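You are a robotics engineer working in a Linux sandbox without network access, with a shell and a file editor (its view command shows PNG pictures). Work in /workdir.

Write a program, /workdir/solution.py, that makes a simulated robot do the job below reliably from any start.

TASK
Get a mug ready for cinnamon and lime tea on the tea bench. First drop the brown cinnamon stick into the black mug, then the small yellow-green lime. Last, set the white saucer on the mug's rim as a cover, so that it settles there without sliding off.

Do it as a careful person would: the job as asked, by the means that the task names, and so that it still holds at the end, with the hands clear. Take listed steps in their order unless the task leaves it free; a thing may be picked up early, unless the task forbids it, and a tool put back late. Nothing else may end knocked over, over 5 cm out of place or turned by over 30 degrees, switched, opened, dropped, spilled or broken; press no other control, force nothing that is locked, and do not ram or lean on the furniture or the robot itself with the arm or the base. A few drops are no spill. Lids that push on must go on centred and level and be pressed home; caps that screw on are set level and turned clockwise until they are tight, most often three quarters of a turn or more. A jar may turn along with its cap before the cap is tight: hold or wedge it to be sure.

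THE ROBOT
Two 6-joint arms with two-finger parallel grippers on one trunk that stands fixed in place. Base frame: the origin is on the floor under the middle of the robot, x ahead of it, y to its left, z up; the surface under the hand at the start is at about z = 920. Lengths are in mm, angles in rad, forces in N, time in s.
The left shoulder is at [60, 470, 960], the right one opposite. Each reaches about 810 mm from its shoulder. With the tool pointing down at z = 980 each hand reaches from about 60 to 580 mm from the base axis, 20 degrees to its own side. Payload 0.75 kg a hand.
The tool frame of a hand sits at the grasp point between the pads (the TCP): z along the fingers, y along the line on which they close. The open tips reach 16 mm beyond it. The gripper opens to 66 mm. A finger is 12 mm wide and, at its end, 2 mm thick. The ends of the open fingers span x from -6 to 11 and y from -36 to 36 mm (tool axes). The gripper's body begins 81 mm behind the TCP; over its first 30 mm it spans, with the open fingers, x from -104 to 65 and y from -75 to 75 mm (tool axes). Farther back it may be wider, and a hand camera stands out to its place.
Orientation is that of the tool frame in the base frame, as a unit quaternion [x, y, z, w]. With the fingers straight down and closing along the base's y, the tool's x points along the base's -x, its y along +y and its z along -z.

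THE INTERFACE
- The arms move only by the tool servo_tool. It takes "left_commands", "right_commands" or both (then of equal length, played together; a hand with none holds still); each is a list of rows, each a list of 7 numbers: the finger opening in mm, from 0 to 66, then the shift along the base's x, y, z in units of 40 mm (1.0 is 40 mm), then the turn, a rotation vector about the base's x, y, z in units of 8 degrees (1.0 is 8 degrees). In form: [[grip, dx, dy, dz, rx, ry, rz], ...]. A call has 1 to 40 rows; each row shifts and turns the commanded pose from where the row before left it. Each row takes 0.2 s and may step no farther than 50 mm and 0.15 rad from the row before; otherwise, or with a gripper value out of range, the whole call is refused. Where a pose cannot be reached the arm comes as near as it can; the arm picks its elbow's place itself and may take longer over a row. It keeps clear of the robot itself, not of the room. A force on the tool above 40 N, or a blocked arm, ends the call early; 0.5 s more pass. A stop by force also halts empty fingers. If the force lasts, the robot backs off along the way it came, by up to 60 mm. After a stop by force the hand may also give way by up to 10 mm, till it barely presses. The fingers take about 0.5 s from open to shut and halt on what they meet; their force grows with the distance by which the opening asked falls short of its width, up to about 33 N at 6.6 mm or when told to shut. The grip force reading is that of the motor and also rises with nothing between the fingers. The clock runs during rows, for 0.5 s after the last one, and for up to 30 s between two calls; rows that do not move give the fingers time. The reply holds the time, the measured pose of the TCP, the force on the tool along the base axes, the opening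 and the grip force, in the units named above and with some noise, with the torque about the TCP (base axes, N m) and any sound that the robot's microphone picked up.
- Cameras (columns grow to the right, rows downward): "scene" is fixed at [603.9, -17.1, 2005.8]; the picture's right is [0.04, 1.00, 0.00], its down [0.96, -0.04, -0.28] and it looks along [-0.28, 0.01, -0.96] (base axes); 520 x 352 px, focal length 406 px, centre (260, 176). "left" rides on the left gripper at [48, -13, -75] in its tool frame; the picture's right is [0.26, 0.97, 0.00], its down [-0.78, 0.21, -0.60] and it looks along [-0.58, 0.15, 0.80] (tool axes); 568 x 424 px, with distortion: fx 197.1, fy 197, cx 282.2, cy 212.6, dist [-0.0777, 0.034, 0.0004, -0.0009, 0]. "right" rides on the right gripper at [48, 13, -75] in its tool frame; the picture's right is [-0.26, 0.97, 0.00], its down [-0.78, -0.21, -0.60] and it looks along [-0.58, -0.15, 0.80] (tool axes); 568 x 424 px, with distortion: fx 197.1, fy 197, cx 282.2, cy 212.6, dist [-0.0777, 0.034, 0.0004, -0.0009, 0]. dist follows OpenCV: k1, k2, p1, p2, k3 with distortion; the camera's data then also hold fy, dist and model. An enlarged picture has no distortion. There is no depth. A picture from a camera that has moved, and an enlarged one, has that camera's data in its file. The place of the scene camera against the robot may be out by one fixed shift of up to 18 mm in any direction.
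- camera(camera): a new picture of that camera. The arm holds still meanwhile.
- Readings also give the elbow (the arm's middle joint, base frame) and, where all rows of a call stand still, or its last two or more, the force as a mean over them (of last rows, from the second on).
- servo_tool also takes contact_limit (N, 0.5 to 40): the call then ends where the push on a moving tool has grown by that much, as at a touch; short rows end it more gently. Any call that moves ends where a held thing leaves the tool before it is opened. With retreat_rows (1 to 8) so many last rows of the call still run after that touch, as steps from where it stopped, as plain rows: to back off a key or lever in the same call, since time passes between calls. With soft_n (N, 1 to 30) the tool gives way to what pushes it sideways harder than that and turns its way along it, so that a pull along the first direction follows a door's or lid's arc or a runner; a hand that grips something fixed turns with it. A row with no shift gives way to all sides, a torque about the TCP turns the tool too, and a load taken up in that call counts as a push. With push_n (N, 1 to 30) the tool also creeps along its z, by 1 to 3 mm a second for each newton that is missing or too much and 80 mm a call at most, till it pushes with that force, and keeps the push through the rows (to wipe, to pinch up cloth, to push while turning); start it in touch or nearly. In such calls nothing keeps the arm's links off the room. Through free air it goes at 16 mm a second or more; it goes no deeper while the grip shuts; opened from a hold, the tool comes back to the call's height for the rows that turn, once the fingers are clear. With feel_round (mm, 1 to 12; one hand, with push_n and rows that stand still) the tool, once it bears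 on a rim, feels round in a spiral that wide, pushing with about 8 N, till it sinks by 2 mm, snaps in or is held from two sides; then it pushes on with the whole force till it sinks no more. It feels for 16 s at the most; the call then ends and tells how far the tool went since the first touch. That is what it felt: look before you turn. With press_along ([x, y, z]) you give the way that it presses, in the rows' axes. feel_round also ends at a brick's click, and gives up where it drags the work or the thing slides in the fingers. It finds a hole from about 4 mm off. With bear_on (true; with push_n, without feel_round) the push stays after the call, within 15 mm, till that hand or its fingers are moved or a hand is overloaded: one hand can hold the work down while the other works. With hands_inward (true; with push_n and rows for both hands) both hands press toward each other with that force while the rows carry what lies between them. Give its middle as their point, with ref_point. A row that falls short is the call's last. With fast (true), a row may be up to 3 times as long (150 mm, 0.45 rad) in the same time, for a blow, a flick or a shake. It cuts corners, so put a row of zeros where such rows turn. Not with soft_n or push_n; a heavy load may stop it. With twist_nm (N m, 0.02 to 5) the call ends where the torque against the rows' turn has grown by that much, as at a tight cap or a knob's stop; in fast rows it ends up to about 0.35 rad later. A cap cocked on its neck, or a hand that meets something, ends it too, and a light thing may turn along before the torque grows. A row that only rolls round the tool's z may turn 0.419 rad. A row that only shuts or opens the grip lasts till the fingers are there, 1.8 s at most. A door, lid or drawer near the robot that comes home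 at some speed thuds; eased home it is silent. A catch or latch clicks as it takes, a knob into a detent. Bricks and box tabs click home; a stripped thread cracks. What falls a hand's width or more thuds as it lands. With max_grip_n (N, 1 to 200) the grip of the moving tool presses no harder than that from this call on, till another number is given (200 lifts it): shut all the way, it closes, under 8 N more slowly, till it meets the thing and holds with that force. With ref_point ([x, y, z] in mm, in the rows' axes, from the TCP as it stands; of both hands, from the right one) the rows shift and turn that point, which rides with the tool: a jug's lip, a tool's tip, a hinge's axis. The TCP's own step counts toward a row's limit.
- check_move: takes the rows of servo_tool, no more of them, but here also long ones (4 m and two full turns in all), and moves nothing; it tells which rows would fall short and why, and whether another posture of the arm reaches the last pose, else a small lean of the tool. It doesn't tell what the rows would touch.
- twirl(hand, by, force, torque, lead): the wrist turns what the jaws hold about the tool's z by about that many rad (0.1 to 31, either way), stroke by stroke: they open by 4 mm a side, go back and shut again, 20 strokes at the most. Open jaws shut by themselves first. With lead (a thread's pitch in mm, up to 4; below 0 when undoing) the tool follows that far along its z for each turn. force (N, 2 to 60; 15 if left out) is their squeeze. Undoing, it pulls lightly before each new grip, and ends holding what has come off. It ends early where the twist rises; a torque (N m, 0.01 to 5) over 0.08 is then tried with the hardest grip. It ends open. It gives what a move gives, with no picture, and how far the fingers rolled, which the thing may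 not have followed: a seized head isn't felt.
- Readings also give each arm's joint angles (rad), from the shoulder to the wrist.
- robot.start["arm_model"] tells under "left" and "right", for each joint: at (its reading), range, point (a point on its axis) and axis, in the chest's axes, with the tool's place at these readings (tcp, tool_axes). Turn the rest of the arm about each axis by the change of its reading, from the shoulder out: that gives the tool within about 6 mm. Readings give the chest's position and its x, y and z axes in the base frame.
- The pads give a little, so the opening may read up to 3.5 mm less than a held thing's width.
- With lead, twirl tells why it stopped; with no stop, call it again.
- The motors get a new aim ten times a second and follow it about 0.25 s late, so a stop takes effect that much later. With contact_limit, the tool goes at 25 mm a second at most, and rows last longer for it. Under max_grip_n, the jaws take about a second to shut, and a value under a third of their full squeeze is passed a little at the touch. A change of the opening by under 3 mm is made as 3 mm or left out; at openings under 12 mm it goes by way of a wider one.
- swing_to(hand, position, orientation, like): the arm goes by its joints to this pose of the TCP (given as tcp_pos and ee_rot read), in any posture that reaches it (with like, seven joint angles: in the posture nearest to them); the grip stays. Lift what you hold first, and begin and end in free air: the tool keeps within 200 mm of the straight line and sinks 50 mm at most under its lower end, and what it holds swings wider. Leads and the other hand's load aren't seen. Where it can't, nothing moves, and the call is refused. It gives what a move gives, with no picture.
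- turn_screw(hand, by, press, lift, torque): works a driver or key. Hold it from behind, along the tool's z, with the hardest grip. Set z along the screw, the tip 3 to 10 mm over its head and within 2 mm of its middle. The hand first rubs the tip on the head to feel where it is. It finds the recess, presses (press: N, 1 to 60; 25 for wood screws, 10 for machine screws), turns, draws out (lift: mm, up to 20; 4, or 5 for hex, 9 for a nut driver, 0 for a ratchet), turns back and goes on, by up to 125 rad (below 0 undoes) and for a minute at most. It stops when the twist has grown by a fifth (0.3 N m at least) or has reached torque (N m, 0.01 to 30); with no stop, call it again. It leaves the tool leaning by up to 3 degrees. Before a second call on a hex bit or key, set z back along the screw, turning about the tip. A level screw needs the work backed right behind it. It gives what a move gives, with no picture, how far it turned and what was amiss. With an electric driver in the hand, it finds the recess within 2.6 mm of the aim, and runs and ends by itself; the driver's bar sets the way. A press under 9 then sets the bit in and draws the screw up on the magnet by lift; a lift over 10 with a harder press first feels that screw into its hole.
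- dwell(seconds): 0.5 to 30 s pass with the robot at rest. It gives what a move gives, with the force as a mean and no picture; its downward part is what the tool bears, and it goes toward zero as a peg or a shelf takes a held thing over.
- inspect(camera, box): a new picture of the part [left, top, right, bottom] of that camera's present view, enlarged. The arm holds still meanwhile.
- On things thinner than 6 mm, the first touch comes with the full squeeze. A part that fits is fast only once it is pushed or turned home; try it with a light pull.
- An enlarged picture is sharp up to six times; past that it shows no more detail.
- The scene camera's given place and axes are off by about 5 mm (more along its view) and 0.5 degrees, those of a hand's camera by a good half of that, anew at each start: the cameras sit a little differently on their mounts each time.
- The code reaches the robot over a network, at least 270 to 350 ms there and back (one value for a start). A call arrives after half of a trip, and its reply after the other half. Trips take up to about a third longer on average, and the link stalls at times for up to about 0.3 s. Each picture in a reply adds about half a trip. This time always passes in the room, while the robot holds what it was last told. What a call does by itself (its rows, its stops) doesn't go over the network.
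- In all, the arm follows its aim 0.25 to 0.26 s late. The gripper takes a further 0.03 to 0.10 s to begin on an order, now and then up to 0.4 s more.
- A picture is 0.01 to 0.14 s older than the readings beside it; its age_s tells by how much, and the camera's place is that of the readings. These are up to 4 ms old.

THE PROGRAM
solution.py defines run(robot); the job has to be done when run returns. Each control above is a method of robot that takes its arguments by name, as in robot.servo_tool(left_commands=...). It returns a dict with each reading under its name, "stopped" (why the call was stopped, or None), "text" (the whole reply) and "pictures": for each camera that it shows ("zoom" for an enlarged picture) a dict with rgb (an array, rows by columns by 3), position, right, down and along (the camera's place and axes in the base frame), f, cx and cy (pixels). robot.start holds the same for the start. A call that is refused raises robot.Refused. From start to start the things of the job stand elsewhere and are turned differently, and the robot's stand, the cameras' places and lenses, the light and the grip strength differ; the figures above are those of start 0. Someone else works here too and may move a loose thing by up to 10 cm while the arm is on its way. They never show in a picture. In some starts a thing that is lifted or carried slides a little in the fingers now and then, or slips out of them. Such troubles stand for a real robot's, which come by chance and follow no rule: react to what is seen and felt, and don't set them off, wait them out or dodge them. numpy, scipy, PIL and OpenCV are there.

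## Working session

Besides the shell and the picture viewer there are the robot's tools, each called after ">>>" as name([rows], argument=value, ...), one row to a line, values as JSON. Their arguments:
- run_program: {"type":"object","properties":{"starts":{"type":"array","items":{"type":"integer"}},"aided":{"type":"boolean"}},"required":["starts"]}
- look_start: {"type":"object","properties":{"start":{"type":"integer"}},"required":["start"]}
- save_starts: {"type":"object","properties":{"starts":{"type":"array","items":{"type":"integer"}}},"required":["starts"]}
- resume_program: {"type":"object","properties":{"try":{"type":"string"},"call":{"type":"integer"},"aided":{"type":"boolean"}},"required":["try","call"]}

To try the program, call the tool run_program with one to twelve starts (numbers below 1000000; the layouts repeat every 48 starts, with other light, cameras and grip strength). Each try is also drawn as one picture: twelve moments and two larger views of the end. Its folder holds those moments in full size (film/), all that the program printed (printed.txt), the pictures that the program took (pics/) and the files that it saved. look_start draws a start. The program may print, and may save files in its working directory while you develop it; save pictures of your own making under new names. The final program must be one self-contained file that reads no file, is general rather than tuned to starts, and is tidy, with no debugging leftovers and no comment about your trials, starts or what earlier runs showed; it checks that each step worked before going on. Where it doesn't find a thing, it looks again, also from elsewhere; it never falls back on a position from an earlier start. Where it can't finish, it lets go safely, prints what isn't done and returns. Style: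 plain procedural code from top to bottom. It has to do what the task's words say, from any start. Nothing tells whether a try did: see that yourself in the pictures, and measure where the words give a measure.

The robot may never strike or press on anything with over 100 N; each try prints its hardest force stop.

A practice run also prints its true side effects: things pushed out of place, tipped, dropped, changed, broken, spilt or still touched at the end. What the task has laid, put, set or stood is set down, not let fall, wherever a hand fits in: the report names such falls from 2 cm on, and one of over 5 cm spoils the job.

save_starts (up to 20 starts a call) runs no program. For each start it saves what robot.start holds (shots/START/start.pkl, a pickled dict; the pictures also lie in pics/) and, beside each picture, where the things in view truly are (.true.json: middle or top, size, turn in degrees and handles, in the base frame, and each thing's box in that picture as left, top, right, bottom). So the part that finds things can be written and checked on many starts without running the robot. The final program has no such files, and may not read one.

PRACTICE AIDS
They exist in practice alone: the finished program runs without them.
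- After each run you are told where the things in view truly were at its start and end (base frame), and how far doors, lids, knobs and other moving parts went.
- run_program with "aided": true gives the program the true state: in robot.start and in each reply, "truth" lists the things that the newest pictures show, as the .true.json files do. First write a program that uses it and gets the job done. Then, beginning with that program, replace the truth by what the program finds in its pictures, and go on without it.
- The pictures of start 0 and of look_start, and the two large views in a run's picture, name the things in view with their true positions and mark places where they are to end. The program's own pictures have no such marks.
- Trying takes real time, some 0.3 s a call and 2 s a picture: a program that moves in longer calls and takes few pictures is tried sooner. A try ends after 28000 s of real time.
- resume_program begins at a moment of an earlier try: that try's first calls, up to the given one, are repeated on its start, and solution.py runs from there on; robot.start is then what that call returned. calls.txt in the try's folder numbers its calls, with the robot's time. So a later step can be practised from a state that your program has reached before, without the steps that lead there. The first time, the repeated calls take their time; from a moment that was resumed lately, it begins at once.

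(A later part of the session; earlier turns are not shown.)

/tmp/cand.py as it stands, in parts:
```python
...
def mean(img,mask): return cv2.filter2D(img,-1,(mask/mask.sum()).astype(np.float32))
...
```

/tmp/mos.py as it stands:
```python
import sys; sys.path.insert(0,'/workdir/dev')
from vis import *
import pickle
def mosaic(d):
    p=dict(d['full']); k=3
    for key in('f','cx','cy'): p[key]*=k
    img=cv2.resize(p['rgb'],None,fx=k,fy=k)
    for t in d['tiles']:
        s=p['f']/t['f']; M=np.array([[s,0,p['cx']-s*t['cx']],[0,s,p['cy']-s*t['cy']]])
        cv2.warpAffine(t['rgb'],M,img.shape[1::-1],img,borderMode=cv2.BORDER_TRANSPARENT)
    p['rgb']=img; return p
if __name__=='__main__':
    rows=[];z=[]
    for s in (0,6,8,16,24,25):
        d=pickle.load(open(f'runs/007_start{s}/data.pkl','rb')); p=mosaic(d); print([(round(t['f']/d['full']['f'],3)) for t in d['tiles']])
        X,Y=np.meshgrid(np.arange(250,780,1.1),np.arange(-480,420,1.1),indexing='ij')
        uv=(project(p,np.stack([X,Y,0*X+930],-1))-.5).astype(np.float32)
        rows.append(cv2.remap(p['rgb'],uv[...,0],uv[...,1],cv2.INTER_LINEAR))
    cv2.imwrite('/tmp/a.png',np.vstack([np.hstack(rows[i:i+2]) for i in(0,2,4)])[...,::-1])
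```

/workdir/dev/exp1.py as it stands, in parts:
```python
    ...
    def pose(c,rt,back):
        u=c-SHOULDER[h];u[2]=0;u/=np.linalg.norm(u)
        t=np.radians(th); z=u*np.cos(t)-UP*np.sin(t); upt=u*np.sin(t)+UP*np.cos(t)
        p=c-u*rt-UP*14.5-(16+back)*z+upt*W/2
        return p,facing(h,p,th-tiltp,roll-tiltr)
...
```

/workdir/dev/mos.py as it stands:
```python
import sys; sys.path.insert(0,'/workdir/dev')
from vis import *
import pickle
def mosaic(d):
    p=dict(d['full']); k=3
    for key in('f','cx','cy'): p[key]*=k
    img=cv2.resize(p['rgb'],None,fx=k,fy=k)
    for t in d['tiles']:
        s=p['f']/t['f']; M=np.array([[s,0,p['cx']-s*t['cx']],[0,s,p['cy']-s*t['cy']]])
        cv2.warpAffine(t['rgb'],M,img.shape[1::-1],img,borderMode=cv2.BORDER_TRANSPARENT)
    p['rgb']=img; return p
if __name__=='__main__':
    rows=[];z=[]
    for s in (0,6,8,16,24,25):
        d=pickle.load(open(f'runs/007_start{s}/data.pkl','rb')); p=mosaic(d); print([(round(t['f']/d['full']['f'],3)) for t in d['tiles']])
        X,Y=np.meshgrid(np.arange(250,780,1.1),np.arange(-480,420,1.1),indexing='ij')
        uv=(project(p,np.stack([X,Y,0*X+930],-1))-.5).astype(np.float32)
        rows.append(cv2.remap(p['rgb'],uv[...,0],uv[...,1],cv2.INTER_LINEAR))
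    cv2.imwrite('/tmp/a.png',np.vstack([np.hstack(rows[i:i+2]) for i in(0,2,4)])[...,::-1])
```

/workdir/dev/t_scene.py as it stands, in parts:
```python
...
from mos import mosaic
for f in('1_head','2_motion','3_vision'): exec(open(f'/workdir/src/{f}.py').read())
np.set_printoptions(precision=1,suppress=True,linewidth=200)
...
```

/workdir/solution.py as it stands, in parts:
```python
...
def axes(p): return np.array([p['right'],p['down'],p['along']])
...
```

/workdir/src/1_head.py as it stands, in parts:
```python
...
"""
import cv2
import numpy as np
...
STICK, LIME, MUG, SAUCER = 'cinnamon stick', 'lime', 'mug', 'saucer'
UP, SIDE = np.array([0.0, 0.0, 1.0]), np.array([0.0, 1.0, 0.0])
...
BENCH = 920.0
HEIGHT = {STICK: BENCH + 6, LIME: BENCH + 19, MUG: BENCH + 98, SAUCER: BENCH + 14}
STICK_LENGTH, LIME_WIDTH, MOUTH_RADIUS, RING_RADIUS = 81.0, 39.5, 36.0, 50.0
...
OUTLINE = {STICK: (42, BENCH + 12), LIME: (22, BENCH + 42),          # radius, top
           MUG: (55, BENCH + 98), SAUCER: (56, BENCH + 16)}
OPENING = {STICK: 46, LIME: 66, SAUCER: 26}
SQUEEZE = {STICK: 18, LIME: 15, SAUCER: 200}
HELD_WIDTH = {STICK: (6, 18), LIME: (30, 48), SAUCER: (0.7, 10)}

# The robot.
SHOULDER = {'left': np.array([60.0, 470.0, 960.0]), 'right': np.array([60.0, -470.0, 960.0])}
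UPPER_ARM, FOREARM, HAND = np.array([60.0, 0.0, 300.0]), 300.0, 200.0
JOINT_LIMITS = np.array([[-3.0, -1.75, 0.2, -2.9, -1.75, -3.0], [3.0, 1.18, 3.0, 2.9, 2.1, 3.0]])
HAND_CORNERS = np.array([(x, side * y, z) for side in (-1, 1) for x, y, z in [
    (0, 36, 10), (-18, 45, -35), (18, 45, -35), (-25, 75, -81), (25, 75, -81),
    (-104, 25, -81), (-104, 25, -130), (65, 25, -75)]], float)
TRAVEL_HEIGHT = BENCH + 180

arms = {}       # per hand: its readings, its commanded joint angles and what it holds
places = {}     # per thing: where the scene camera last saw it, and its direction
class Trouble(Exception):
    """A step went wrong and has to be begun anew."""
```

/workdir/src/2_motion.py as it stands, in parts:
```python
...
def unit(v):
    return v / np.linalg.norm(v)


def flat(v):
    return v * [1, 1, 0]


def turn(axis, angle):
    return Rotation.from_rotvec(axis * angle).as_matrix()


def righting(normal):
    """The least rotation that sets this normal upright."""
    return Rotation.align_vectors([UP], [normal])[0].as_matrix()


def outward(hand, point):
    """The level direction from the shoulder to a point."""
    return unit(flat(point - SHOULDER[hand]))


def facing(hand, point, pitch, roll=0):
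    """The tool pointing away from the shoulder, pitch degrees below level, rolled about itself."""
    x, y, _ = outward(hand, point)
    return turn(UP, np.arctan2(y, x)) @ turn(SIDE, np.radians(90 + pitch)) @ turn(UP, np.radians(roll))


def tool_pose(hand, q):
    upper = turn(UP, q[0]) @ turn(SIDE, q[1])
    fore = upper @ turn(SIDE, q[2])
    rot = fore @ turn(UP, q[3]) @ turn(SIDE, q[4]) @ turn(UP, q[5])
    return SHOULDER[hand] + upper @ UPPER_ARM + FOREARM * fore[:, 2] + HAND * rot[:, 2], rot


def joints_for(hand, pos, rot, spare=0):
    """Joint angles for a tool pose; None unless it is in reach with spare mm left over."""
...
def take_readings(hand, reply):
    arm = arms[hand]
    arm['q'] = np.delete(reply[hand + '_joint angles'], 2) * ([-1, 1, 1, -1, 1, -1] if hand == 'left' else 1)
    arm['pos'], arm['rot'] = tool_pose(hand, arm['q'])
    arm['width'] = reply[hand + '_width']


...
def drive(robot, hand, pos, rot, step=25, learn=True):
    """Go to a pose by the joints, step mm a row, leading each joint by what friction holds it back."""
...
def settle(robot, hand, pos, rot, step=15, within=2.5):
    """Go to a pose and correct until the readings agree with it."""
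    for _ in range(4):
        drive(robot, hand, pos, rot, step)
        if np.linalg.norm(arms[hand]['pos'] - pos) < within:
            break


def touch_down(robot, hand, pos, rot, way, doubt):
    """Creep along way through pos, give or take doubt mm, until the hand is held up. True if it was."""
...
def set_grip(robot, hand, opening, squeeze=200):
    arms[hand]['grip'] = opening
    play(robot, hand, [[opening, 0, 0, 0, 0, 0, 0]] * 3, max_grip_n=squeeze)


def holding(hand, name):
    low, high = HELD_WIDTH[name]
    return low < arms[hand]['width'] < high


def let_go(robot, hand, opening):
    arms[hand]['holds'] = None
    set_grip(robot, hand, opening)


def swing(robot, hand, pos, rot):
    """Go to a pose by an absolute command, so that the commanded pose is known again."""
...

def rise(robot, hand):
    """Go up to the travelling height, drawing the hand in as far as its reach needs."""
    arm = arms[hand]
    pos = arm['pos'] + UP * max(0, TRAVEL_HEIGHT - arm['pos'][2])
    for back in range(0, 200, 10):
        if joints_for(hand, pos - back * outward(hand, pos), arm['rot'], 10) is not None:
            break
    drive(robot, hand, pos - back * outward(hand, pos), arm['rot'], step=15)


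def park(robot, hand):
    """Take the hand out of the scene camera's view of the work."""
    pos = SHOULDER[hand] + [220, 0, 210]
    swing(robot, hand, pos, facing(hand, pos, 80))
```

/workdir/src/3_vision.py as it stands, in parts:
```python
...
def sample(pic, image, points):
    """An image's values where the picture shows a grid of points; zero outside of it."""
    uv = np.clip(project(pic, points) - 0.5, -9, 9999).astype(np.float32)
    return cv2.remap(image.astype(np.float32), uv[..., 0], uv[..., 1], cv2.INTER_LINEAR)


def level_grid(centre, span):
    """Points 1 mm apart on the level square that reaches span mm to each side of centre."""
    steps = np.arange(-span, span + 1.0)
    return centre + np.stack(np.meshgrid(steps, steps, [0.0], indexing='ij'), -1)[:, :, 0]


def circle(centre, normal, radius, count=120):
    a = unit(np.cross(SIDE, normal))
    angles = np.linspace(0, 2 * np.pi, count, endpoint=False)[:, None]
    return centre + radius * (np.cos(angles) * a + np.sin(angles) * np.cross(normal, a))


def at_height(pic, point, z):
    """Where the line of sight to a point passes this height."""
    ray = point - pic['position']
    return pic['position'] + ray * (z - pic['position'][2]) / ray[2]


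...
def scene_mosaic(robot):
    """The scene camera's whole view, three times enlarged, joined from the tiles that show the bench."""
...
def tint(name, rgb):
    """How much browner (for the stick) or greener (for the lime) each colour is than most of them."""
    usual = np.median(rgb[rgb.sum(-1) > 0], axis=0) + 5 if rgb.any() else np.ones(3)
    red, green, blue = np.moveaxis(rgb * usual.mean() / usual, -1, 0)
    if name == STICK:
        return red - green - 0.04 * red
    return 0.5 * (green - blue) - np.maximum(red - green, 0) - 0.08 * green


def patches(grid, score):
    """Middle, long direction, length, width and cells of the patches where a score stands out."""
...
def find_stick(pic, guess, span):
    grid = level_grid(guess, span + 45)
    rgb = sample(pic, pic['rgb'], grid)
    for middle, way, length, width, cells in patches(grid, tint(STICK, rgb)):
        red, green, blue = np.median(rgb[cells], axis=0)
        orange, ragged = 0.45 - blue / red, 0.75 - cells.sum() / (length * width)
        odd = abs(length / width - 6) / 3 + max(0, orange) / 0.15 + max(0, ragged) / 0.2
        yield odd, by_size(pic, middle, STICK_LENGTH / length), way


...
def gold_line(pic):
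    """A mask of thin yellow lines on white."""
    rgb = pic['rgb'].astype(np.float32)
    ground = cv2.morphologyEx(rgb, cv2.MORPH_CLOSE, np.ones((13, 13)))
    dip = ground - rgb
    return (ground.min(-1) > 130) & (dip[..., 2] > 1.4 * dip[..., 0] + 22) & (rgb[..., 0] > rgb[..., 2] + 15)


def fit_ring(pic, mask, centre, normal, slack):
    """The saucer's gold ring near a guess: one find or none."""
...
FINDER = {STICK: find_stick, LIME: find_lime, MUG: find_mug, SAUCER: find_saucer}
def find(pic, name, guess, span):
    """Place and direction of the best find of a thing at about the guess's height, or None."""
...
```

```bash
cd /workdir && cat > /tmp/t3.py <<'EOF'
import sys,pickle,time; sys.path.insert(0,'/workdir/dev')
from mos import mosaic
for f in('1_head','2_motion','3_vision'): exec(open(f'/workdir/src/{f}.py').read())
np.set_printoptions(precision=2,suppress=True,linewidth=200)
tl=[]
for s in (16,19,25,8):
    d=pickle.load(open(f'runs/007_start{s}/data.pkl','rb')); p=mosaic(d); T={t['name']:t for t in d['truth']}
    c=np.array(T[STICK]['centre']); grid=level_grid(np.array([500,0,926.]),545); rgb=sample(p,p['rgb'],grid); t=tint(STICK,rgb)
    cs=[c]
    for m,w,l,wd,cells in patches(grid,t):
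        if 55<l<110 and wd<22:
            print(s,np.linalg.norm(m-c).round(),m[:2],'%.0f %.1f'%(l,wd),np.median(rgb[cells],0),'%.2f'%(cells.sum()/l/wd))
    i,j=int(c[0]-500+545),int(c[1]+545)
    tl.append(np.vstack([rgb[i-60:i+60,j-60:j+60],np.repeat(np.clip(t[i-60:i+60,j-60:j+60,None]*4,0,255),3,2)]))
cv2.imwrite('/tmp/a.png',cv2.resize(np.hstack(tl).astype(np.uint8)[...,::-1],None,fx=2,fy=2))
EOF
python /tmp/t3.py
```

```text
16 5.0 [ 463.9  -315.63] 83 13.0 [151.43  86.11  55.95] 0.54
16 6.0 [ 463.84 -313.32] 80 7.0 [159.66  90.07  56.35] 0.85
16 6.0 [ 463.65 -313.59] 79 5.7 [170.48  94.28  57.98] 0.81
16 141.0 [ 604.93 -284.85] 93 17.1 [245.68 146.92  77.4 ] 0.92
19 13.0 [432.94  34.02] 82 15.4 [196.95 131.77 101.97] 0.89
19 505.0 [591.59 507.81] 95 19.3 [189.03 109.71  56.11] 0.93
19 13.0 [433.09  34.16] 81 14.2 [201.32 138.44 109.45] 0.90
19 506.0 [591.69 507.85] 94 17.9 [193.41 113.1   58.37] 0.94
19 13.0 [433.23  34.53] 79 12.8 [190.65 113.85  75.89] 0.60
19 165.0 [591.96 -44.9 ] 94 16.3 [209.8  120.77  60.7 ] 0.92
19 506.0 [591.74 507.86] 93 16.5 [198.47 116.81  61.2 ] 0.93
19 726.0 [1004.2  -434.69] 73 13.0 [205.09 140.94  85.  ] 0.75
25 180.0 [ 217.02 -179.  ] 61 7.6 [86.72 67.66 39.49] 0.85
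25 303.0 [218.06 210.03] 63 7.5 [78.5  49.97 13.13] 0.81
25 16.0 [338.94 -53.08] 82 15.8 [200.25 126.38  93.21] 0.93
25 16.0 [338.83 -52.93] 80 14.4 [203.66 133.66  99.69] 0.90
25 273.0 [625.51 -48.04] 85 17.4 [204.72 116.74  52.18] 0.91
25 272.0 [625.09 -48.32] 82 15.1 [214.87 121.63  53.17] 0.91
8 295.0 [238.04 133.5 ] 76 13.4 [98.92 71.91 30.71] 0.42
8 271.0 [ 242.3  -259.37] 83 16.0 [119.37  92.55  58.02] 0.53
8 20.0 [460.17 -68.74] 86 15.6 [218.82 136.91  91.92] 0.92
8 19.0 [459.82 -68.53] 84 14.5 [223.24 145.24 102.67] 0.92
8 222.0 [664.56 -78.3 ] 84 17.7 [230.91 142.97  72.62] 0.92
8 721.0 [904.   475.77] 86 20.0 [178.13 133.1   62.14] 0.51
8 19.0 [459.51 -68.36] 81 12.9 [227.16 154.38 117.9 ] 0.92
8 221.0 [664.47 -78.33] 82 15.8 [240.94 149.44  73.52] 0.91
```

View /tmp/a.png

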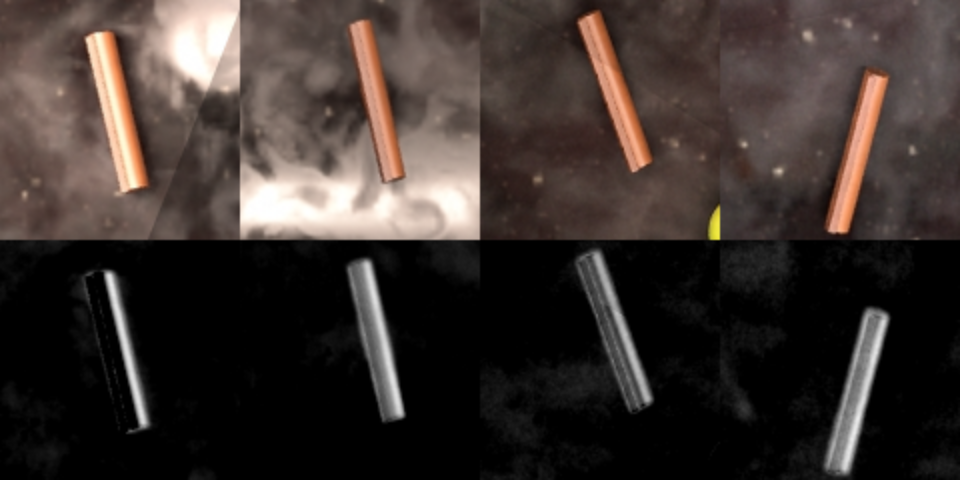

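```bash
cd /workdir && python - <<'EOF'
s=open('src/3_vision.py').read()
s=s.replace('''    if name == STICK:
        return red - green - 0.04 * red
    return 0.5 * (green - blue) - np.maximum(red - green, 0) - 0.08 * green
''','''    greener = 0.5 * (green - blue) - np.maximum(red - green, 0) - 0.08 * green
    return greener if name == LIME else 0.6 * (red - blue) - 2 * np.maximum(greener, 0)
''')
s=s.replace("orange, ragged = 0.45 - blue / red, 0.75","orange, ragged = 0.43 - blue / red, 0.75").replace("max(0, orange) / 0.15","max(0, orange) / 0.12").replace("        red, green, blue = np.median(rgb[cells], axis=0)","        red, _, blue = np.median(rgb[cells], axis=0)")
open('src/3_vision.py','w').write(s)
EOF
python dev/t_scene.py; python /tmp/t3.py | head -30
```

```text
 0 |cinn 0.12 (24,-13) vs 0.97 |lime 0.14 (24, 15) vs 9.00 |mug 0.17 (22,  3) vs 2.25 |sauc 0.26 (22,  7) vs 9.00 3.5s
 6 |cinn 0.14 (15,  5) vs 3.25 |lime 0.23 (14, 18) vs 1.27 |mug 0.08 (16, -0) vs 2.31 |sauc 0.26 (17,  6) vs 9.00 3.5s
 8 |cinn 0.19 (19, 15) vs 1.37 |lime 0.09 (16, 10) vs 7.87 |mug 0.16 (15,  1) vs 1.79 |sauc 0.25 (14,  1) vs 9.00 3.7s
10 |cinn 0.12 ( 1,-14) vs 4.77 |lime 0.12 ( 1,  6) vs 2.55 |mug 0.05 ( 5, -1) vs 2.59 |sauc 0.16 ( 3,  5) vs 9.00 3.2s
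12 |cinn 0.05 (24, -0) vs 3.00 |lime 0.03 (25, -2) vs 4.03 |mug 0.05 (20, -1) vs 2.34 |sauc 0.21 (22,  4) vs 9.00 3.2s
16 |cinn 0.61 ( 4, 23) vs 3.93 |lime 0.26 ( 4, -3) vs 3.19 |mug 0.29 ( 7, -6) vs 1.63 |sauc 0.16 ( 7, -6) vs 9.00 3.2s
19 |cinn 0.12 (13, -2) vs 1.83 |lime 0.05 (12, -5) vs 9.00 |mug 0.27 (12, -2) vs 1.16 |sauc 0.17 (11, -1) vs 9.00 3.3s
24 |cinn 0.13 (20, -5) vs 2.58 |lime 0.09 (18, -3) vs 9.00 |mug 0.23 (19,  5) vs 3.19 |sauc 0.18 (20,  7) vs 9.00 3.6s
25 |cinn 0.18 (16,  5) vs 0.42 |lime 0.05 (17, -2) vs 9.00 |mug 0.37 (20, -7) vs 1.56 |sauc 0.14 (19, -2) vs 9.00 3.1s
30 |cinn 0.07 (28,  7) vs 4.02 |lime 0.23 (27,  7) vs 4.69 |mug 0.10 (26, -1) vs 2.21 |sauc 0.25 (25,  5) vs 9.00 3.3s
16 4.0 [ 464.36 -317.85] 83 17.8 [239.97 161.77 108.37] 0.79
16 4.0 [ 464.1  -315.93] 81 11.9 [179.03  98.48  59.16] 0.58
16 6.0 [ 463.51 -314.03] 80 6.5 [184.34 100.26  59.62] 0.84
19 13.0 [433.09  34.12] 83 15.3 [195.91 131.77 102.38] 0.91
19 505.0 [591.53 507.75] 95 19.4 [187.94 109.36  56.02] 0.94
19 13.0 [433.02  34.2 ] 81 14.2 [201.08 138.44 110.02] 0.91
19 505.0 [591.63 507.82] 94 18.2 [192.78 112.47  57.97] 0.94
19 14.0 [433.14  35.2 ] 80 11.2 [188.75 110.99  73.  ] 0.66
19 505.0 [591.55 507.83] 93 17.0 [197.07 115.77  60.23] 0.93
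25 182.0 [ 216.05 -180.97] 81 12.2 [89.87 66.02 36.46] 0.77
25 302.0 [217.54 209.01] 80 10.2 [84.33 57.96 19.64] 0.80
25 16.0 [339.34 -52.78] 83 15.7 [200.04 125.81  92.3 ] 0.93
25 181.0 [ 216.45 -179.49] 74 8.9 [90.84 65.13 33.78] 0.85
25 301.0 [217.44 208.24] 77 8.0 [79.03 50.07 13.28] 0.81
25 16.0 [339.   -52.81] 81 14.6 [203.41 132.66  99.66] 0.93
25 18.0 [338.47 -50.43] 80 10.0 [189.26 105.37  61.81] 0.71
25 277.0 [629.61 -47.01] 91 16.4 [207.55 117.9   52.1 ] 0.85
8 291.0 [239.61 129.96] 87 18.7 [101.69  81.64  42.99] 0.58
8 269.0 [ 241.84 -256.2 ] 95 18.8 [124.71  95.85  62.44] 0.60
8 19.0 [459.97 -68.6 ] 86 15.5 [218.85 136.93  91.97] 0.93
8 291.0 [239.68 129.97] 85 16.9 [99.72 75.54 33.51] 0.53
8 270.0 [ 242.15 -259.07] 85 17.6 [124.22  92.99  56.28] 0.57
8 19.0 [459.83 -68.52] 85 14.4 [222.61 144.46 100.55] 0.93
8 270.0 [ 242.28 -259.03] 83 15.9 [128.75  95.69  54.71] 0.48
8 19.0 [459.77 -68.37] 82 13.2 [226.34 153.37 114.8 ] 0.93
8 599.0 [663.65 478.5 ] 91 17.8 [221.58 137.72  73.22] 0.84
8 233.0 [675.73 -76.21] 106 17.0 [222.06 139.33  71.08] 0.82
```

```bash
cd /workdir && python - <<'EOF'
s=open('src/3_vision.py').read()
s=s.replace("        odd = abs(length / width - 6) / 3 + max(0, orange) / 0.12 + max(0, ragged) / 0.2\n","        odd = abs(length / width - 6) / 3 + max(0, orange) / 0.12 + max(0, ragged) / 0.2 + max(0, 130 - red) / 60\n")
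s+='''

def shows_inside(pic, name, mouth, normal):
    """Whether the stick's or the lime's colour is seen through the mug's mouth."""
    disc = np.stack([circle(mouth, normal, radius) for radius in np.sqrt(np.linspace(9, 32 ** 2, 30))])
    return np.mean(tint(name, sample(pic, pic['rgb'], disc)) > 26) > 0.025
'''
open('src/3_vision.py','w').write(s)

m=open('src/2_motion.py').read()
m=m.replace("    return Rotation.from_rotvec(axis * angle).as_matrix()","    return cv2.Rodrigues(axis * angle)[0]")
a=m.index('def facing'); b=m.index('def tool_pose')
m=m[:a]+'''def pointing(way, pitch, roll=0):
    """The tool heading a level way, pitch degrees below level, rolled about itself."""
    return turn(UP, np.arctan2(way[1], way[0])) @ turn(SIDE, np.radians(90 + pitch)) @ turn(UP, np.radians(roll))


def facing(hand, point, pitch, roll=0):
    return pointing(outward(hand, point), pitch, roll)


'''+m[b:]
a=m.index('def rise'); b=m.index('def park')
m=m[:a]+'''def drawn_in(hand, pos, rot):
    """This position, drawn toward the shoulder as far as the arm's reach needs."""
    for back in range(0, 250, 10):
        if joints_for(hand, pos - back * outward(hand, pos), rot, 6) is not None:
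            return pos - back * outward(hand, pos)
    raise Trouble(f'a pose is out of the {hand} hand\\'s reach')


def rise(robot, hand):
    arm = arms[hand]
    if arm['pos'][2] < TRAVEL_HEIGHT - 20:
        drive(robot, hand, drawn_in(hand, flat(arm['pos']) + UP * TRAVEL_HEIGHT, arm['rot']), arm['rot'], step=15)


def travel(robot, hand, pos, rot):
    """Go over all things to above a pose."""
    rise(robot, hand)
    drive(robot, hand, drawn_in(hand, flat(pos) + UP * max(pos[2], TRAVEL_HEIGHT), rot), rot)


'''+m[b:]
open('src/2_motion.py','w').write(m)
h=open('src/1_head.py').read()
h=h.replace("TRAVEL_HEIGHT = BENCH + 180","TRAVEL_HEIGHT = BENCH + 195")
h=h.replace("HELD_WIDTH =","LOOKS = {STICK: (85, 35), LIME: (100, 60), SAUCER: (90, 40, 25)}      # how far short of the grasp\nHELD_WIDTH =")
h=h.replace("# The robot.\n","# The robot.\nOTHER = {'left': 'right', 'right': 'left'}\n")
open('src/1_head.py','w').write(h)
EOF
cat > src/4_plan.py <<'EOF'
# ---------------------------------------------------------------- choosing poses
# A choice is a cost (0 is ideal), a position and an orientation of the tool.

NO_CHOICE = (np.inf, None, None)
RELAY_COST = 45


def cheapest(choices):
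    return min(choices, key=lambda choice: choice[0], default=NO_CHOICE)


def strain(hand, pos, rot):
    """The cost of a pose near the end of the arm's reach or with the wrist twisted far."""
    q = joints_for(hand, pos, rot)
    if q is None:
        return np.inf
    spare = np.linalg.norm(UPPER_ARM) + FOREARM - np.linalg.norm(pos - HAND * rot[:, 2] - SHOULDER[hand])
    return 1.5 * max(0, 35 - spare) + 30 * max(0, abs(q[3]) - 0.6) + 15 * max(0, abs(q[5]) - 2.5)


def crowding(pos, rot, spared):
    """The cost of the hand coming near the bench, the other things or the utensils behind the mug."""
    corners = pos + HAND_CORNERS @ rot.T
    cost = 0
    for name, (place, _) in places.items():
        if name not in spared:
            radius, top = OUTLINE[name]
            gap = np.maximum(np.linalg.norm(flat(corners - place), axis=1) - radius, corners[:, 2] - top).min()
            cost += 2 * max(0, 25 - gap)
    body = corners[HAND_CORNERS[:, 2] < -50]
    cost += 3 * max(0, BENCH + 35 - body[:, 2].min())
    return cost + 0.3 * np.max(body[body[:, 2] < BENCH + 125, 0] - pos[0], initial=0)


def holding_at(hand, point, hold, pitch, roll):
    """The pose, facing away from the shoulder, that brings hold (in the tool's axes) to a point."""
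    pos = point
    for _ in range(3):
        rot = facing(hand, pos, pitch, roll)
        pos = point - rot @ hold
    return pos, rot


def aligned(hand, pos, own, seen, pitch, roll):
    """The tool facing pos, pitched and rolled so that own (in its axes) points the way of seen."""
    angles = least_squares(lambda x: facing(hand, pos, *x) @ own - seen, [pitch, roll]).x
    return facing(hand, pos, *angles)


def pinch_roll(hand):
    """The roll that sets one finger over the other, with the hand's camera on the upper side."""
    return -90 if hand == 'left' else 90


def grasps(hand, name, place, way):
    """The ways to take a thing. Each ends with a fingertip just on the bench."""
    if name == STICK:
        # The tool leans toward the end that will hang down into the mug, and sideways if it must.
        for end in (unit(flat(way)), -unit(flat(way))):
            for lean, side in product((25, 15, 35), (0, 10, -10, 20, -20)):
                rot = turn(end, np.radians(side)) @ pointing(end, 90 - lean)
                tips = [[x, y, 16] for x in (-6, 6) for y in (-OPENING[STICK] / 2, OPENING[STICK] / 2)] @ rot.T
                depth = (tips[:, 2].min() + HEIGHT[STICK] - BENCH) / rot[2, 2]
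                yield 0.6 * abs(lean - 25) + 1.2 * abs(side), place - 5 * end - depth * rot[:, 2], rot
    elif name == LIME:
        for pitch, roll in product((65, 75, 55, 45), (0, 30, -30, 60, -60)):
            pos, rot = holding_at(hand, place, np.zeros(3), pitch, roll)
            yield 0.6 * abs(pitch - 65) + 0.2 * abs(roll) + 150 * abs(rot[2, 1]), pos, rot
    else:
        # One finger goes under the near rim, the other over it.
        roll = pinch_roll(hand)
        pos, rot = holding_at(hand, place, np.array([0, 28.4 * np.sign(roll), 37.5]), 47, roll)
        yield 0, pos, aligned(hand, pos, UP @ rot, way, 47, roll)


def best_grasp(hand, name, place, way, like=None):
    choices = []
    for cost, pos, rot in grasps(hand, name, place, way):
        cost += strain(hand, pos, rot) + 0.2 * strain(hand, pos - LOOKS[name][-1] * rot[:, 2], rot)
        if like is not None:
            cost += 25 * np.linalg.norm(rot - like)
        if cost < np.inf:
            choices.append((cost + crowding(pos, rot, [name]), pos, rot))
    return cheapest(choices)


def best_drop(hand, name, mouth, roll=165):
    """The pose to let go in over the mouth. It is rolled so that the hand's camera looks in from above."""
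    if name == SAUCER:
        pos, rot = holding_at(hand, mouth, np.array([0, 28 * np.sign(pinch_roll(hand)), 39]), 32, pinch_roll(hand))
        return strain(hand, pos, rot) + 0.3 * strain(hand, pos + UP * 70, rot), pos, rot
    choices = []
    for pitch, height in product(range(15, 61, 5), (16, 30)):
        pos, rot = holding_at(hand, mouth + UP * height, np.array([0, 0, 10.0 if name == STICK else 0]), pitch, roll)
        cost = strain(hand, pos, rot) + 0.3 * strain(hand, pos + UP * (APPROACH[name] - height), rot)
        cost += 0.5 * abs(pitch - (35 if name == STICK else 50)) + 0.5 * height - 14
        choices.append((cost + crowding(pos, rot, [name, MUG]), pos, rot))
    return cheapest(choices)


def route_costs(hand, name):
    """The cost of this hand bringing a held thing to the mug itself, and of leaving that to the other."""
    mouth = places[MUG][0]
    return best_drop(hand, name, mouth)[0], best_drop(OTHER[hand], name, mouth)[0] + RELAY_COST


def best_hand(name):
    cost, hand = min((best_grasp(hand, name, *places[name])[0] + min(route_costs(hand, name)), hand) for hand in arms)
    if cost == np.inf:
        raise Trouble(f'no hand can bring the {name} to the mug')
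    return hand


def best_spot(hand, name, taker):
    """The pose that sets a held thing down as it lay before, on a free spot where the taker can get it."""
    old_pos, old_rot = arms[hand]['grasp']
    old_place, old_way = places[name]
    heading = np.arctan2(*outward(hand, old_pos)[1::-1])
    front = min(place[0] for place, _ in places.values()) + 30
    best = NO_CHOICE
    for x, y in product(np.arange(front, max(front + 1, places[MUG][0][0] - 40), 30), range(-270, 271, 30)):
        spot = np.array([x, y, old_place[2]])
        room = min(np.linalg.norm(flat(spot - place)) - OUTLINE[other][0] - OUTLINE[name][0]
                   for other, (place, _) in places.items() if other != name)
        for extra in range(0, 360, 20) if name == STICK else [0]:
            yaw = turn(UP, np.arctan2(*outward(hand, spot)[1::-1]) - heading + np.radians(extra))
            pos, rot = spot + yaw @ (old_pos - old_place), yaw @ old_rot
            cost = strain(hand, pos, rot) + 3 * max(0, 45 - room) + 0.02 * (x - front)
            if room > 15 and cost < best[0]:
                cost += crowding(pos, rot, [name]) + best_grasp(taker, name, spot, yaw @ old_way)[0]
                best = cheapest([best, (cost, pos, rot)])
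    return best


EOF
sed -i 's/^import cv2$/from itertools import product\n\nimport cv2/' src/1_head.py
sed -i 's/^HELD_WIDTH =/APPROACH = {STICK: 78, LIME: 45}                                      # height over the rim\nHELD_WIDTH =/' src/1_head.py
cat > dev/t_plan.py <<'EOF'
import json,time
for f in('1_head','2_motion','3_vision','4_plan'): exec(open(f'/workdir/src/{f}.py').read())
np.set_printoptions(precision=2,suppress=True,linewidth=200)
L=json.load(open('/workdir/dev/layouts.json'))
pit=lambda r: np.degrees(np.arcsin(-r[2,2]))
for s,l in L.items():
    places.clear(); arms.update(left={},right={}); o=f'{s:>2}'; t0=time.time()
    for n,(c,y) in l.items(): places[n]=(np.array([*c,HEIGHT[n]]),np.array([np.cos(y),np.sin(y),0]) if n==STICK else UP)
    for n in (STICK,LIME,SAUCER):
        try: h=best_hand(n)
        except Trouble as e: o+=' | '+str(e); continue
        c,p,r=best_grasp(h,n,*places[n]); o+=' | %s g%.0f p%.0f'%(h[0],c,pit(r))
        if n==STICK: o+=' s%.0f'%np.degrees(np.arcsin(r[2,1]))
        a,b=route_costs(h,n)
        if a>b:
            arms[h]['grasp']=(p,r); c,p,r=best_spot(h,n,OTHER[h]); o+=' RELAY%.0f %s'%(c,p[:2].round() if p is not None else None); h=OTHER[h]
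        c,p,r=best_drop(h,n,places[MUG][0]); o+=' d%.0f p%.0f h%.0f'%(c,pit(r),p[2]-HEIGHT[MUG])
        del places[n]
    print(o,'%.1fs'%(time.time()-t0))
EOF
python dev/t_plan.py
```

```text
 0 | r g14 p65 s0 d4 p30 h21 | l g17 p65 d9 p35 h16 | l g21 p47 d0 p32 h-3 0.1s
 1 | r g2 p65 s0 d39 p15 h19 | l g16 p65 d16 p25 h16 | l g21 p47 d0 p32 h-3 0.1s
 2 | r g7 p65 s0 d6 p30 h21 | l g15 p65 d1 p50 h16 | l g18 p47 d0 p32 h-3 0.1s
 3 | r g16 p65 s0 d4 p30 h21 | l g16 p65 d9 p35 h16 | l g23 p47 d0 p32 h-3 0.1s
 4 | r g4 p65 s0 d1 p35 h22 | l g16 p65 d1 p50 h16 | l g20 p47 d0 p32 h-3 0.1s
 5 | r g10 p65 s0 RELAYinf None d10 p25 h20 | l g9 p65 d15 p25 h16 | l g15 p47 d0 p32 h-3 0.3s
 6 | r g0 p65 s0 d1 p35 h22 | l g16 p65 d6 p45 h16 | l g23 p47 d0 p32 h-3 0.1s
 7 | r g3 p65 s0 d6 p30 h21 | l g16 p65 d1 p50 h16 | l g21 p47 d0 p32 h-3 0.1s
 8 | r g7 p55 s0 d1 p35 h22 | l g12 p65 d1 p50 h16 | l g20 p47 d0 p32 h-3 0.1s
 9 | r g22 p65 s0 d5 p30 h21 | r g16 p65 d11 p30 h16 | l g21 p47 d0 p32 h-3 0.1s
10 | r g14 p65 s0 d1 p35 h22 | r g14 p65 d6 p40 h16 | r g48 p47 d0 p32 h-3 0.1s
11 | r g13 p65 s0 RELAY7 [446. -28.] d5 p30 h21 | l g12 p65 d11 p30 h16 | l g17 p47 d0 p32 h-3 0.8s
12 | r g4 p65 s0 d6 p25 h20 | r g15 p65 d14 p30 h16 | l g22 p47 d6 p32 h-3 0.1s
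13 | r g18 p65 s0 d1 p35 h22 | l g17 p65 d8 p40 h16 | l g23 p47 d0 p32 h-3 0.1s
14 | r g0 p65 s0 d1 p35 h22 | r g17 p65 d4 p45 h16 | l g23 p47 d0 p32 h-3 0.1s
15 | r g25 p65 s0 d1 p35 h22 | r g16 p65 d6 p40 h16 | l g22 p47 d0 p32 h-3 0.1s
16 | r g2 p65 s0 d1 p35 h22 | r g15 p65 d1 p50 h16 | r g32 p47 d0 p32 h-3 0.1s
17 | r g22 p65 s0 RELAY6 [426.   1.] d1 p35 h22 | l g13 p65 d7 p40 h16 | l g15 p47 d0 p32 h-3 0.9s
18 | l g47 p50 s20 d3 p35 h22 | l g17 p65 d9 p35 h16 | l g17 p47 d0 p32 h-3 0.1s
19 | l g4 p65 s0 d4 p35 h22 | l g11 p65 d9 p35 h16 | l g17 p47 d0 p32 h-3 0.1s
20 | r g0 p65 s0 d4 p30 h21 | l g13 p65 d11 p30 h16 | l g20 p47 d0 p32 h-3 0.1s
21 | r g25 p63 s10 d8 p25 h20 | l g12 p65 d6 p40 h16 | l g19 p47 d0 p32 h-3 0.1s
22 | r g17 p65 s0 d9 p20 h19 | l g12 p65 d14 p30 h16 | l g23 p47 d0 p32 h-3 0.1s
23 | r g16 p65 s0 d4 p30 h21 | l g11 p65 d4 p45 h16 | l g20 p47 d0 p32 h-3 0.1s
24 | r g16 p65 s0 RELAY18 [470. -30.] d2 p35 h22 | l g12 p65 d9 p35 h16 | l g16 p47 d0 p32 h-3 0.6s
25 | l g24 p58 s-20 d3 p35 h22 | l g16 p65 d9 p35 h16 | l g19 p47 d0 p32 h-3 0.1s
26 | r g21 p65 s0 d1 p35 h22 | r g19 p65 d5 p45 h16 | l g22 p47 d0 p32 h-3 0.1s
27 | l g6 p65 s0 d1 p35 h22 | l g15 p65 d1 p50 h16 | l g20 p47 d0 p32 h-3 0.1s
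28 | r g13 p65 s0 d14 p15 h19 | l g15 p65 d14 p25 h16 | l g22 p47 d0 p32 h-3 0.1s
29 | r g20 p65 s0 d1 p35 h22 | r g20 p65 d6 p40 h16 | l g25 p47 d0 p32 h-3 0.1s
30 | r g21 p65 s0 d18 p15 h19 | l g52 p55 d14 p25 h16 | l g19 p47 d0 p32 h-3 0.1s
31 | r g20 p65 s0 d7 p25 h20 | l g26 p55 d1 p50 h16 | l g19 p47 d0 p32 h-3 0.1s
```

```bash
cd /workdir && python - <<'EOF'
s=open('src/4_plan.py').read()
s=s.replace("    return cost + 0.3 * np.max(body[body[:, 2] < BENCH + 125, 0] - pos[0], initial=0)\n","    behind = body[body[:, 2] < BENCH + 125, 0] - (places[MUG][0][0] - 60)\n    return cost + 0.4 * behind.max(initial=0)\n")
s=s.replace("    front = min(place[0] for place, _ in places.values()) + 30\n","    front = min(place[0] for place, _ in places.values())\n")
s=s.replace("product(np.arange(front, max(front + 1, places[MUG][0][0] - 40), 30), range(-270, 271, 30))","product(range(380, 561, 30), range(-270, 271, 30))")
s=s.replace("+ 0.02 * (x - front)","+ 0.1 * max(0, front - x)")
open('src/4_plan.py','w').write(s)
EOF
cat > src/5_steps.py <<'EOF'
# ---------------------------------------------------------------- looking

def hand_picture(robot, hand):
    return robot.camera(camera=hand)['pictures'][hand]


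def as_reached(hand, place, normal):
    """Undo the tilt that the hand has beyond its readings, which a level circle's normal shows."""
    return arms[hand]['pos'] + righting(normal) @ (place - arms[hand]['pos'])


def look(robot, hand, name, guess, span):
    """Place and direction of a thing, by the hand's camera and as the hand's readings have it."""
    for _ in range(2):
        pic = hand_picture(robot, hand)
        found = find(pic, name, guess, span)
        if found and np.linalg.norm(flat(found[0] - guess)) < span + 15:
            place, way = found
            if name == STICK:
                return (place + at_height(pic, place, guess[2])) / 2, way
            return (place if name == LIME else as_reached(hand, place, way)), way
    raise Trouble(f'the {name} is not where it was')


def search(robot, name, mouth):
    """Look over the bench with the cameras of the free hands. True if the thing lies in the mug."""
    for hand in [hand for hand in arms if not arms[hand]['holds']]:
        side = np.sign(SHOULDER[hand][1])
        for x, y in ((330, 250), (330, 50), (450, 100), (480, 280)):
            pos = np.array([x, side * y, TRAVEL_HEIGHT + 10])
            travel(robot, hand, pos, facing(hand, pos, 45, 165))
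            pic = hand_picture(robot, hand)
            middle = at_height(pic, pic['position'] + pic['along'], HEIGHT[name])
            found = find(pic, name, middle, 260)
            if found and (mouth is None or np.linalg.norm(flat(found[0] - mouth)) > MOUTH_RADIUS):
                places[name] = at_height(pic, found[0], HEIGHT[name]), found[1]
                park(robot, hand)
                return
        park(robot, hand)
    raise Trouble(f'the {name} is not to be seen')


def survey(robot, names):
    """Note where the scene camera sees these things now. Returns the picture and those that it missed."""
    pic, missed = scene_mosaic(robot), []
    for name in names:
        found = find(pic, name, np.array([500, 0, HEIGHT[name]]), 500)
        if found:
            places[name] = at_height(pic, found[0], HEIGHT[name]), found[1]
        else:
            missed.append(name)
    return pic, missed


# ---------------------------------------------------------------- steps

def pick(robot, hand, name):
    """Take a thing from the bench, aiming anew with each look on the way down."""
    arm = arms[hand]
    place, way = places[name]
    _, pos, rot = best_grasp(hand, name, place, way if name == STICK else UP)
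    set_grip(robot, hand, OPENING[name])
    travel(robot, hand, pos - LOOKS[name][0] * rot[:, 2], rot)
    span = 60
    for short in LOOKS[name] + LOOKS[name][-1:] * 2:
        settle(robot, hand, drawn_in(hand, pos - short * rot[:, 2], rot), rot)
        before, (place, way) = place, look(robot, hand, name, place, span)
        cost, pos, rot = best_grasp(hand, name, place, way, like=rot)
        if cost == np.inf:
            raise Trouble(f'the {hand} hand cannot reach the {name}')
        if short == LOOKS[name][-1] and np.linalg.norm(flat(place - before)) < 8:
            break
        span = 30
    touch_down(robot, hand, pos, rot, rot[:, 2], 9)
    if name == SAUCER:
        drive(robot, hand, arm['pos'] + 5 * outward(hand, pos), rot, step=6, learn=False)
    else:
        drive(robot, hand, arm['pos'] + UP * (4 if name == LIME else 1), rot, learn=False)
    set_grip(robot, hand, 0, SQUEEZE[name])
    if not holding(hand, name):
        raise Trouble(f'the grasp missed the {name}')
    arm.update(holds=name, grasp=(arm['pos'], rot))
    places[name] = place, way
    if name == SAUCER:
        pos = arm['pos'] + UP * 45
        drive(robot, hand, pos, facing(hand, pos, 36, pinch_roll(hand)), step=8)
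    else:
        drive(robot, hand, drawn_in(hand, arm['pos'] + UP * 50, rot), rot, step=10)


def withdraw(robot, hand):
    """Take the open hand back along its fingers, then up and out of the way."""
    arm = arms[hand]
    if arm['pos'][2] < TRAVEL_HEIGHT - 20:
        drive(robot, hand, drawn_in(hand, arm['pos'] - 45 * arm['rot'][:, 2], arm['rot']), arm['rot'], step=8)
    rise(robot, hand)
    park(robot, hand)


def put_down(robot, hand, taker):
    """Set the held thing on the bench where the taker can get it."""
    name = arms[hand]['holds']
    cost, pos, rot = best_spot(hand, name, taker)
    if cost == np.inf:
        raise Trouble(f'there is no spot for the {name}')
    travel(robot, hand, pos, rot)
    drive(robot, hand, drawn_in(hand, pos + UP * 40, rot), rot, step=15)
    if not touch_down(robot, hand, pos, rot, -UP, 15):
        raise Trouble(f'the {name} did not meet the bench')
    drive(robot, hand, arms[hand]['pos'] + UP, rot, learn=False)
    let_go(robot, hand, OPENING[name])
    withdraw(robot, hand)


def sight_mug(robot, hand, pitch, roll, stops):
    """Close in on the mug by stops (mm short of it, mm over it); the last sight of its mouth."""
    mouth = places[MUG][0]
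    for short, above in stops + stops[-1:] * 2:
        pos = mouth - short * outward(hand, mouth) + UP * above
        rot = facing(hand, pos, pitch, roll)
        travel(robot, hand, pos, rot) if (short, above) == stops[0] else None
        settle(robot, hand, drawn_in(hand, pos, rot), rot)
        before, (mouth, normal) = mouth, look(robot, hand, MUG, mouth, 130)
        places[MUG] = flat(mouth) + UP * HEIGHT[MUG], UP
        if (short, above) == stops[-1] and np.linalg.norm(mouth - before) < 12:
            break
    return mouth, normal


def drop_in(robot, hand, name):
    """Let the held stick or lime go in the mug's mouth. True if it is then seen inside."""
    arm = arms[hand]
    roll = 165 * np.sign(arm['q'][5] or 1)
    mouth, normal = sight_mug(robot, hand, 35, roll, [(110, 95), (75, 80)])
    cost, pos, rot = best_drop(hand, name, mouth, roll)
    if cost == np.inf:
        raise Trouble(f'the {hand} hand cannot reach the mug')
    above = drawn_in(hand, flat(pos) + UP * (mouth[2] + APPROACH[name]), rot)
    drive(robot, hand, above, rot, step=15)
    settle(robot, hand, pos, rot, step=10)
    hand_picture(robot, hand)
    let_go(robot, hand, 36 if name == STICK else 54)
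    pos = drawn_in(hand, pos + UP * 40 - 12 * outward(hand, pos), rot)
    drive(robot, hand, pos, rot, step=10)
    set_grip(robot, hand, 66)
    inside = shows_inside(hand_picture(robot, hand), name, mouth, normal)
    rise(robot, hand)
    park(robot, hand)
    return inside


def held_saucer(pic, hand):
    """The held saucer's middle and normal in the tool's axes."""
    arm, side = arms[hand], np.sign(pinch_roll(hand))
    guess = arm['pos'] + arm['rot'] @ [2, 26 * side, 40]
    finds = [find for twist in (0, 0.15, -0.15) for find in
             fit_ring(pic, gold_line(pic), guess, arm['rot'] @ unit(np.array([twist, 0.85 * side, -0.52])), 10)]
    odd, centre, normal = cheapest(finds)
    if odd > 1:
        raise Trouble('the saucer is not held as it should be')
    return (centre - arm['pos']) @ arm['rot'], normal @ arm['rot']


def cover(robot, hand):
    """Set the held saucer on the mug's rim. True if it is then seen to lie there centred and level."""
    arm, roll = arms[hand], pinch_roll(hand)
    mouth, normal = sight_mug(robot, hand, 32, roll, [(120, 95), (75, 85)])
    for above in (70, 40, 2):
        hold, own = held_saucer(hand_picture(robot, hand), hand)
        pos, rot = holding_at(hand, mouth + UP * (above + 14), hold, 32, roll)
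        rot = aligned(hand, pos, own, normal, 32, roll)
        pos = mouth + UP * (above + 14) - righting(normal) @ rot @ hold
        settle(robot, hand, drawn_in(hand, pos, rot) if above > 10 else pos, rot, step=8, within=1.5)
        if above > 10:
            try:
                mouth, normal = look(robot, hand, MUG, mouth, 25)
            except Trouble as t:
                print(t)
    hand_picture(robot, hand)
    let_go(robot, hand, 16)
    hand_picture(robot, hand)
    drive(robot, hand, arm['pos'] - 35 * arm['rot'][:, 2] - UP * 5, arm['rot'], step=6)
    drive(robot, hand, arm['pos'] - 30 * outward(hand, mouth) + UP * 45, arm['rot'], step=10)
    centre, tilt = look(robot, hand, SAUCER, mouth + UP * 14, 30)
    print('off', centre - mouth, tilt - normal)
    rise(robot, hand)
    park(robot, hand)
    return np.linalg.norm(flat(centre - mouth)) < 10


def recover(robot):
    """After trouble: empty hands go back to their places; one that still holds its thing rises."""
    for hand, arm in arms.items():
        take_readings(hand, robot.dwell(seconds=0.5))
        if arm['holds'] and holding(hand, arm['holds']):
            rise(robot, hand)
            pos = drawn_in(hand, arm['pos'] - 80 * outward(hand, arm['pos']), arm['rot'])
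            swing(robot, hand, pos, arm['rot'])
        else:
            let_go(robot, hand, max(arm['grip'], 30, min(66, arm['width'] + 10)))
            withdraw(robot, hand)


def attempt(robot, name, rest):
    """One go at bringing a thing to the mug. True once it is seen to be there."""
    hand = next((hand for hand in arms if arms[hand]['holds']), None)
    pic, missed = survey(robot, [MUG] + rest + ([] if hand else [name]))
    if MUG in missed:
        search(robot, MUG, None)
    if not hand:
        if name != SAUCER and MUG not in missed and shows_inside(pic, name, places[MUG][0], UP):
            return True
        if name in missed:
            search(robot, name, places[MUG][0])
        hand = best_hand(name)
        pick(robot, hand, name)
    itself, relayed = route_costs(hand, name)
    if itself > relayed:
        put_down(robot, hand, OTHER[hand])
        return False
    return cover(robot, hand) if name == SAUCER else drop_in(robot, hand, name)


def run(robot):
    for hand in SHOULDER:
        arms[hand] = {'grip': robot.start[hand + '_width'], 'holds': None}
        park(robot, hand)
    to_do = [STICK, LIME, SAUCER]
    tries = 0
    while to_do and tries < 4:
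        tries += 1
        try:
            if attempt(robot, to_do[0], to_do[1:]):
                places.pop(to_do.pop(0), None)
                tries = 0
        except (Trouble, robot.Refused) as trouble:
            print(trouble)
            recover(robot)
    print('not done:', to_do)
EOF
cat > dev/debug.py <<'EOF'


# ================= debug hooks (dev builds only)
import pickle as _pk, time as _tm
np.set_printoptions(precision=1, suppress=True, linewidth=200)
_LOG = []; _T = {}; _V = open('verbose.txt', 'w')
def _v(*a): print(*a, file=_V, flush=True)
def _true(name):
    t = _T.get(name)
    if t is None: return np.full(3, np.nan)
    c = np.array(t['centre'], float)
    if name == MUG:
        y = np.radians(t['yaw']); c = c - 18 * np.array([np.cos(y), np.sin(y), 0]) + [0, 0, 49]
    if name == SAUCER: c = c + [0, 0, 6]
    return c
class _Spy:
    def __init__(s, r): s.r = r; s.start = r.start; s.Refused = r.Refused; s.n = 0
    def __getattr__(s, k):
        f = getattr(s.r, k)
        def g(**kw):
            r = f(**kw); s.n += 1
            for t in r.get('truth') or []: _T[t['name']] = t
            if r.get('stopped'): _v('STOP', s.n, k, r['stopped'], r['text'][:300])
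            for c, p in (r.get('pictures') or {}).items():
                p['call'] = s.n
                if c in arms: _keep('pic', p, hand=c, arm={k: v for k, v in arms[c].items()})
            return r
        return g
def _keep(kind, pic, **kw):
    p = dict(pic); p['rgb'] = cv2.imencode('.png', p['rgb'])[1]
    _LOG.append(dict(kind=kind, pic=p, truth={n: _true(n) for n in FINDER}, raw=dict(_T), **kw))
def _wrap(name, after):
    f = globals()[name]
    def g(*a, **k):
        r = f(*a, **k); after(r, *a, **k); return r
    globals()[name] = g
def _f(r, pic, name, guess, span):
    if span == 500 and name == MUG: _keep('mosaic', pic)
    _LOG.append(dict(kind='find', call=pic.get('call'), name=name, guess=guess, span=span, found=r, true=_true(name)))
    _v(' find', pic.get('call'), name, span, None if r is None else f'{r[0] - _true(name)} way {100 * r[1]}')
_wrap('find', _f)
_wrap('look', lambda r, robot, hand, name, guess, span: _v('  look', name, 'shift', r[0] - guess, 'vs true', r[0] - _true(name)))
_wrap('touch_down', lambda r, robot, hand, pos, rot, way, d: _v('touch', robot.n, r, 'past %.1f' % ((arms[hand]['pos'] - pos) @ way), 'z %.1f' % arms[hand]['pos'][2]))
_wrap('set_grip', lambda r, robot, hand, o, s=200: _v('grip', robot.n, hand, o, '->', arms[hand]['width']))
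_wrap('settle', lambda r, robot, hand, pos, rot, **k: _v('   settle', robot.n, arms[hand]['pos'] - pos, 'pitch %.0f' % np.degrees(np.arcsin(-rot[2, 2]))))
_wrap('shows_inside', lambda r, pic, name, m, n: _v('inside', pic.get('call'), name, r))
_wrap('held_saucer', lambda r, pic, hand: _v('held', pic.get('call'), r[0], 100 * r[1]))
_wrap('put_down', lambda r, robot, hand, taker: print('relay', end='; '))
_wrap('pick', lambda r, robot, hand, name: _v('PICKED', robot.n, hand, name))
_run = run
def run(robot):
    t0 = _tm.time(); spy = _Spy(robot)
    try: _run(spy)
    finally:
        _pk.dump(_LOG, open('log.pkl', 'wb')); print('calls', spy.n, 'real %.0fs' % (_tm.time() - t0))
EOF
cat > dev/build.sh <<'EOF'
#!/bin/sh
cd /workdir
cat src/1_head.py src/2_motion.py src/3_vision.py src/4_plan.py src/5_steps.py > solution.py
[ "$1" = debug ] && cat dev/debug.py >> solution.py
python -m pyflakes solution.py 2>/dev/null; python -c "import ast;ast.parse(open('solution.py').read())"; wc -l solution.py
EOF
tail -c 30 src/1_head.py src/2_motion.py src/3_vision.py | cat -A | head -20; sh dev/build.sh debug; python dev/t_plan.py | grep -E "RELAY|s20|s-20"
```

```text
==> src/1_head.py <==$
nd has to be begun anew."""$
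$
$
$
==> src/2_motion.py <==$
pos, facing(hand, pos, 80))$
$
$
$
==> src/3_vision.py <==$
['rgb'], disc)) > 26) > 0.025$
883 solution.py
 5 | r g0 p65 s0 RELAY9 [444. -39.] d12 p25 h20 | l g0 p65 d20 p25 h16 | l g15 p47 d0 p32 h-3 1.3s
11 | r g1 p65 s0 RELAY0 [444. -39.] d9 p35 h22 | l g0 p65 d18 p30 h30 | l g15 p47 d0 p32 h-3 0.8s
17 | r g0 p65 s0 RELAY0 [414. -69.] d1 p35 h22 | l g0 p65 d7 p40 h16 | l g29 p47 d0 p32 h-3 0.6s
18 | l g30 p50 s20 d3 p35 h22 | l g0 p65 d11 p40 h16 | l g21 p47 d0 p32 h-3 0.1s
21 | r g24 p58 s20 d12 p25 h20 | l g0 p65 d6 p40 h16 | l g56 p47 d0 p32 h-3 0.1s
24 | r g0 p65 s0 RELAY1 [442. -40.] d2 p35 h22 | l g0 p65 d10 p40 h16 | l g47 p47 d0 p32 h-3 1.2s
25 | l g24 p58 s-20 d3 p35 h22 | l g0 p65 d11 p40 h16 | l g15 p47 d0 p32 h-3 0.1s
```

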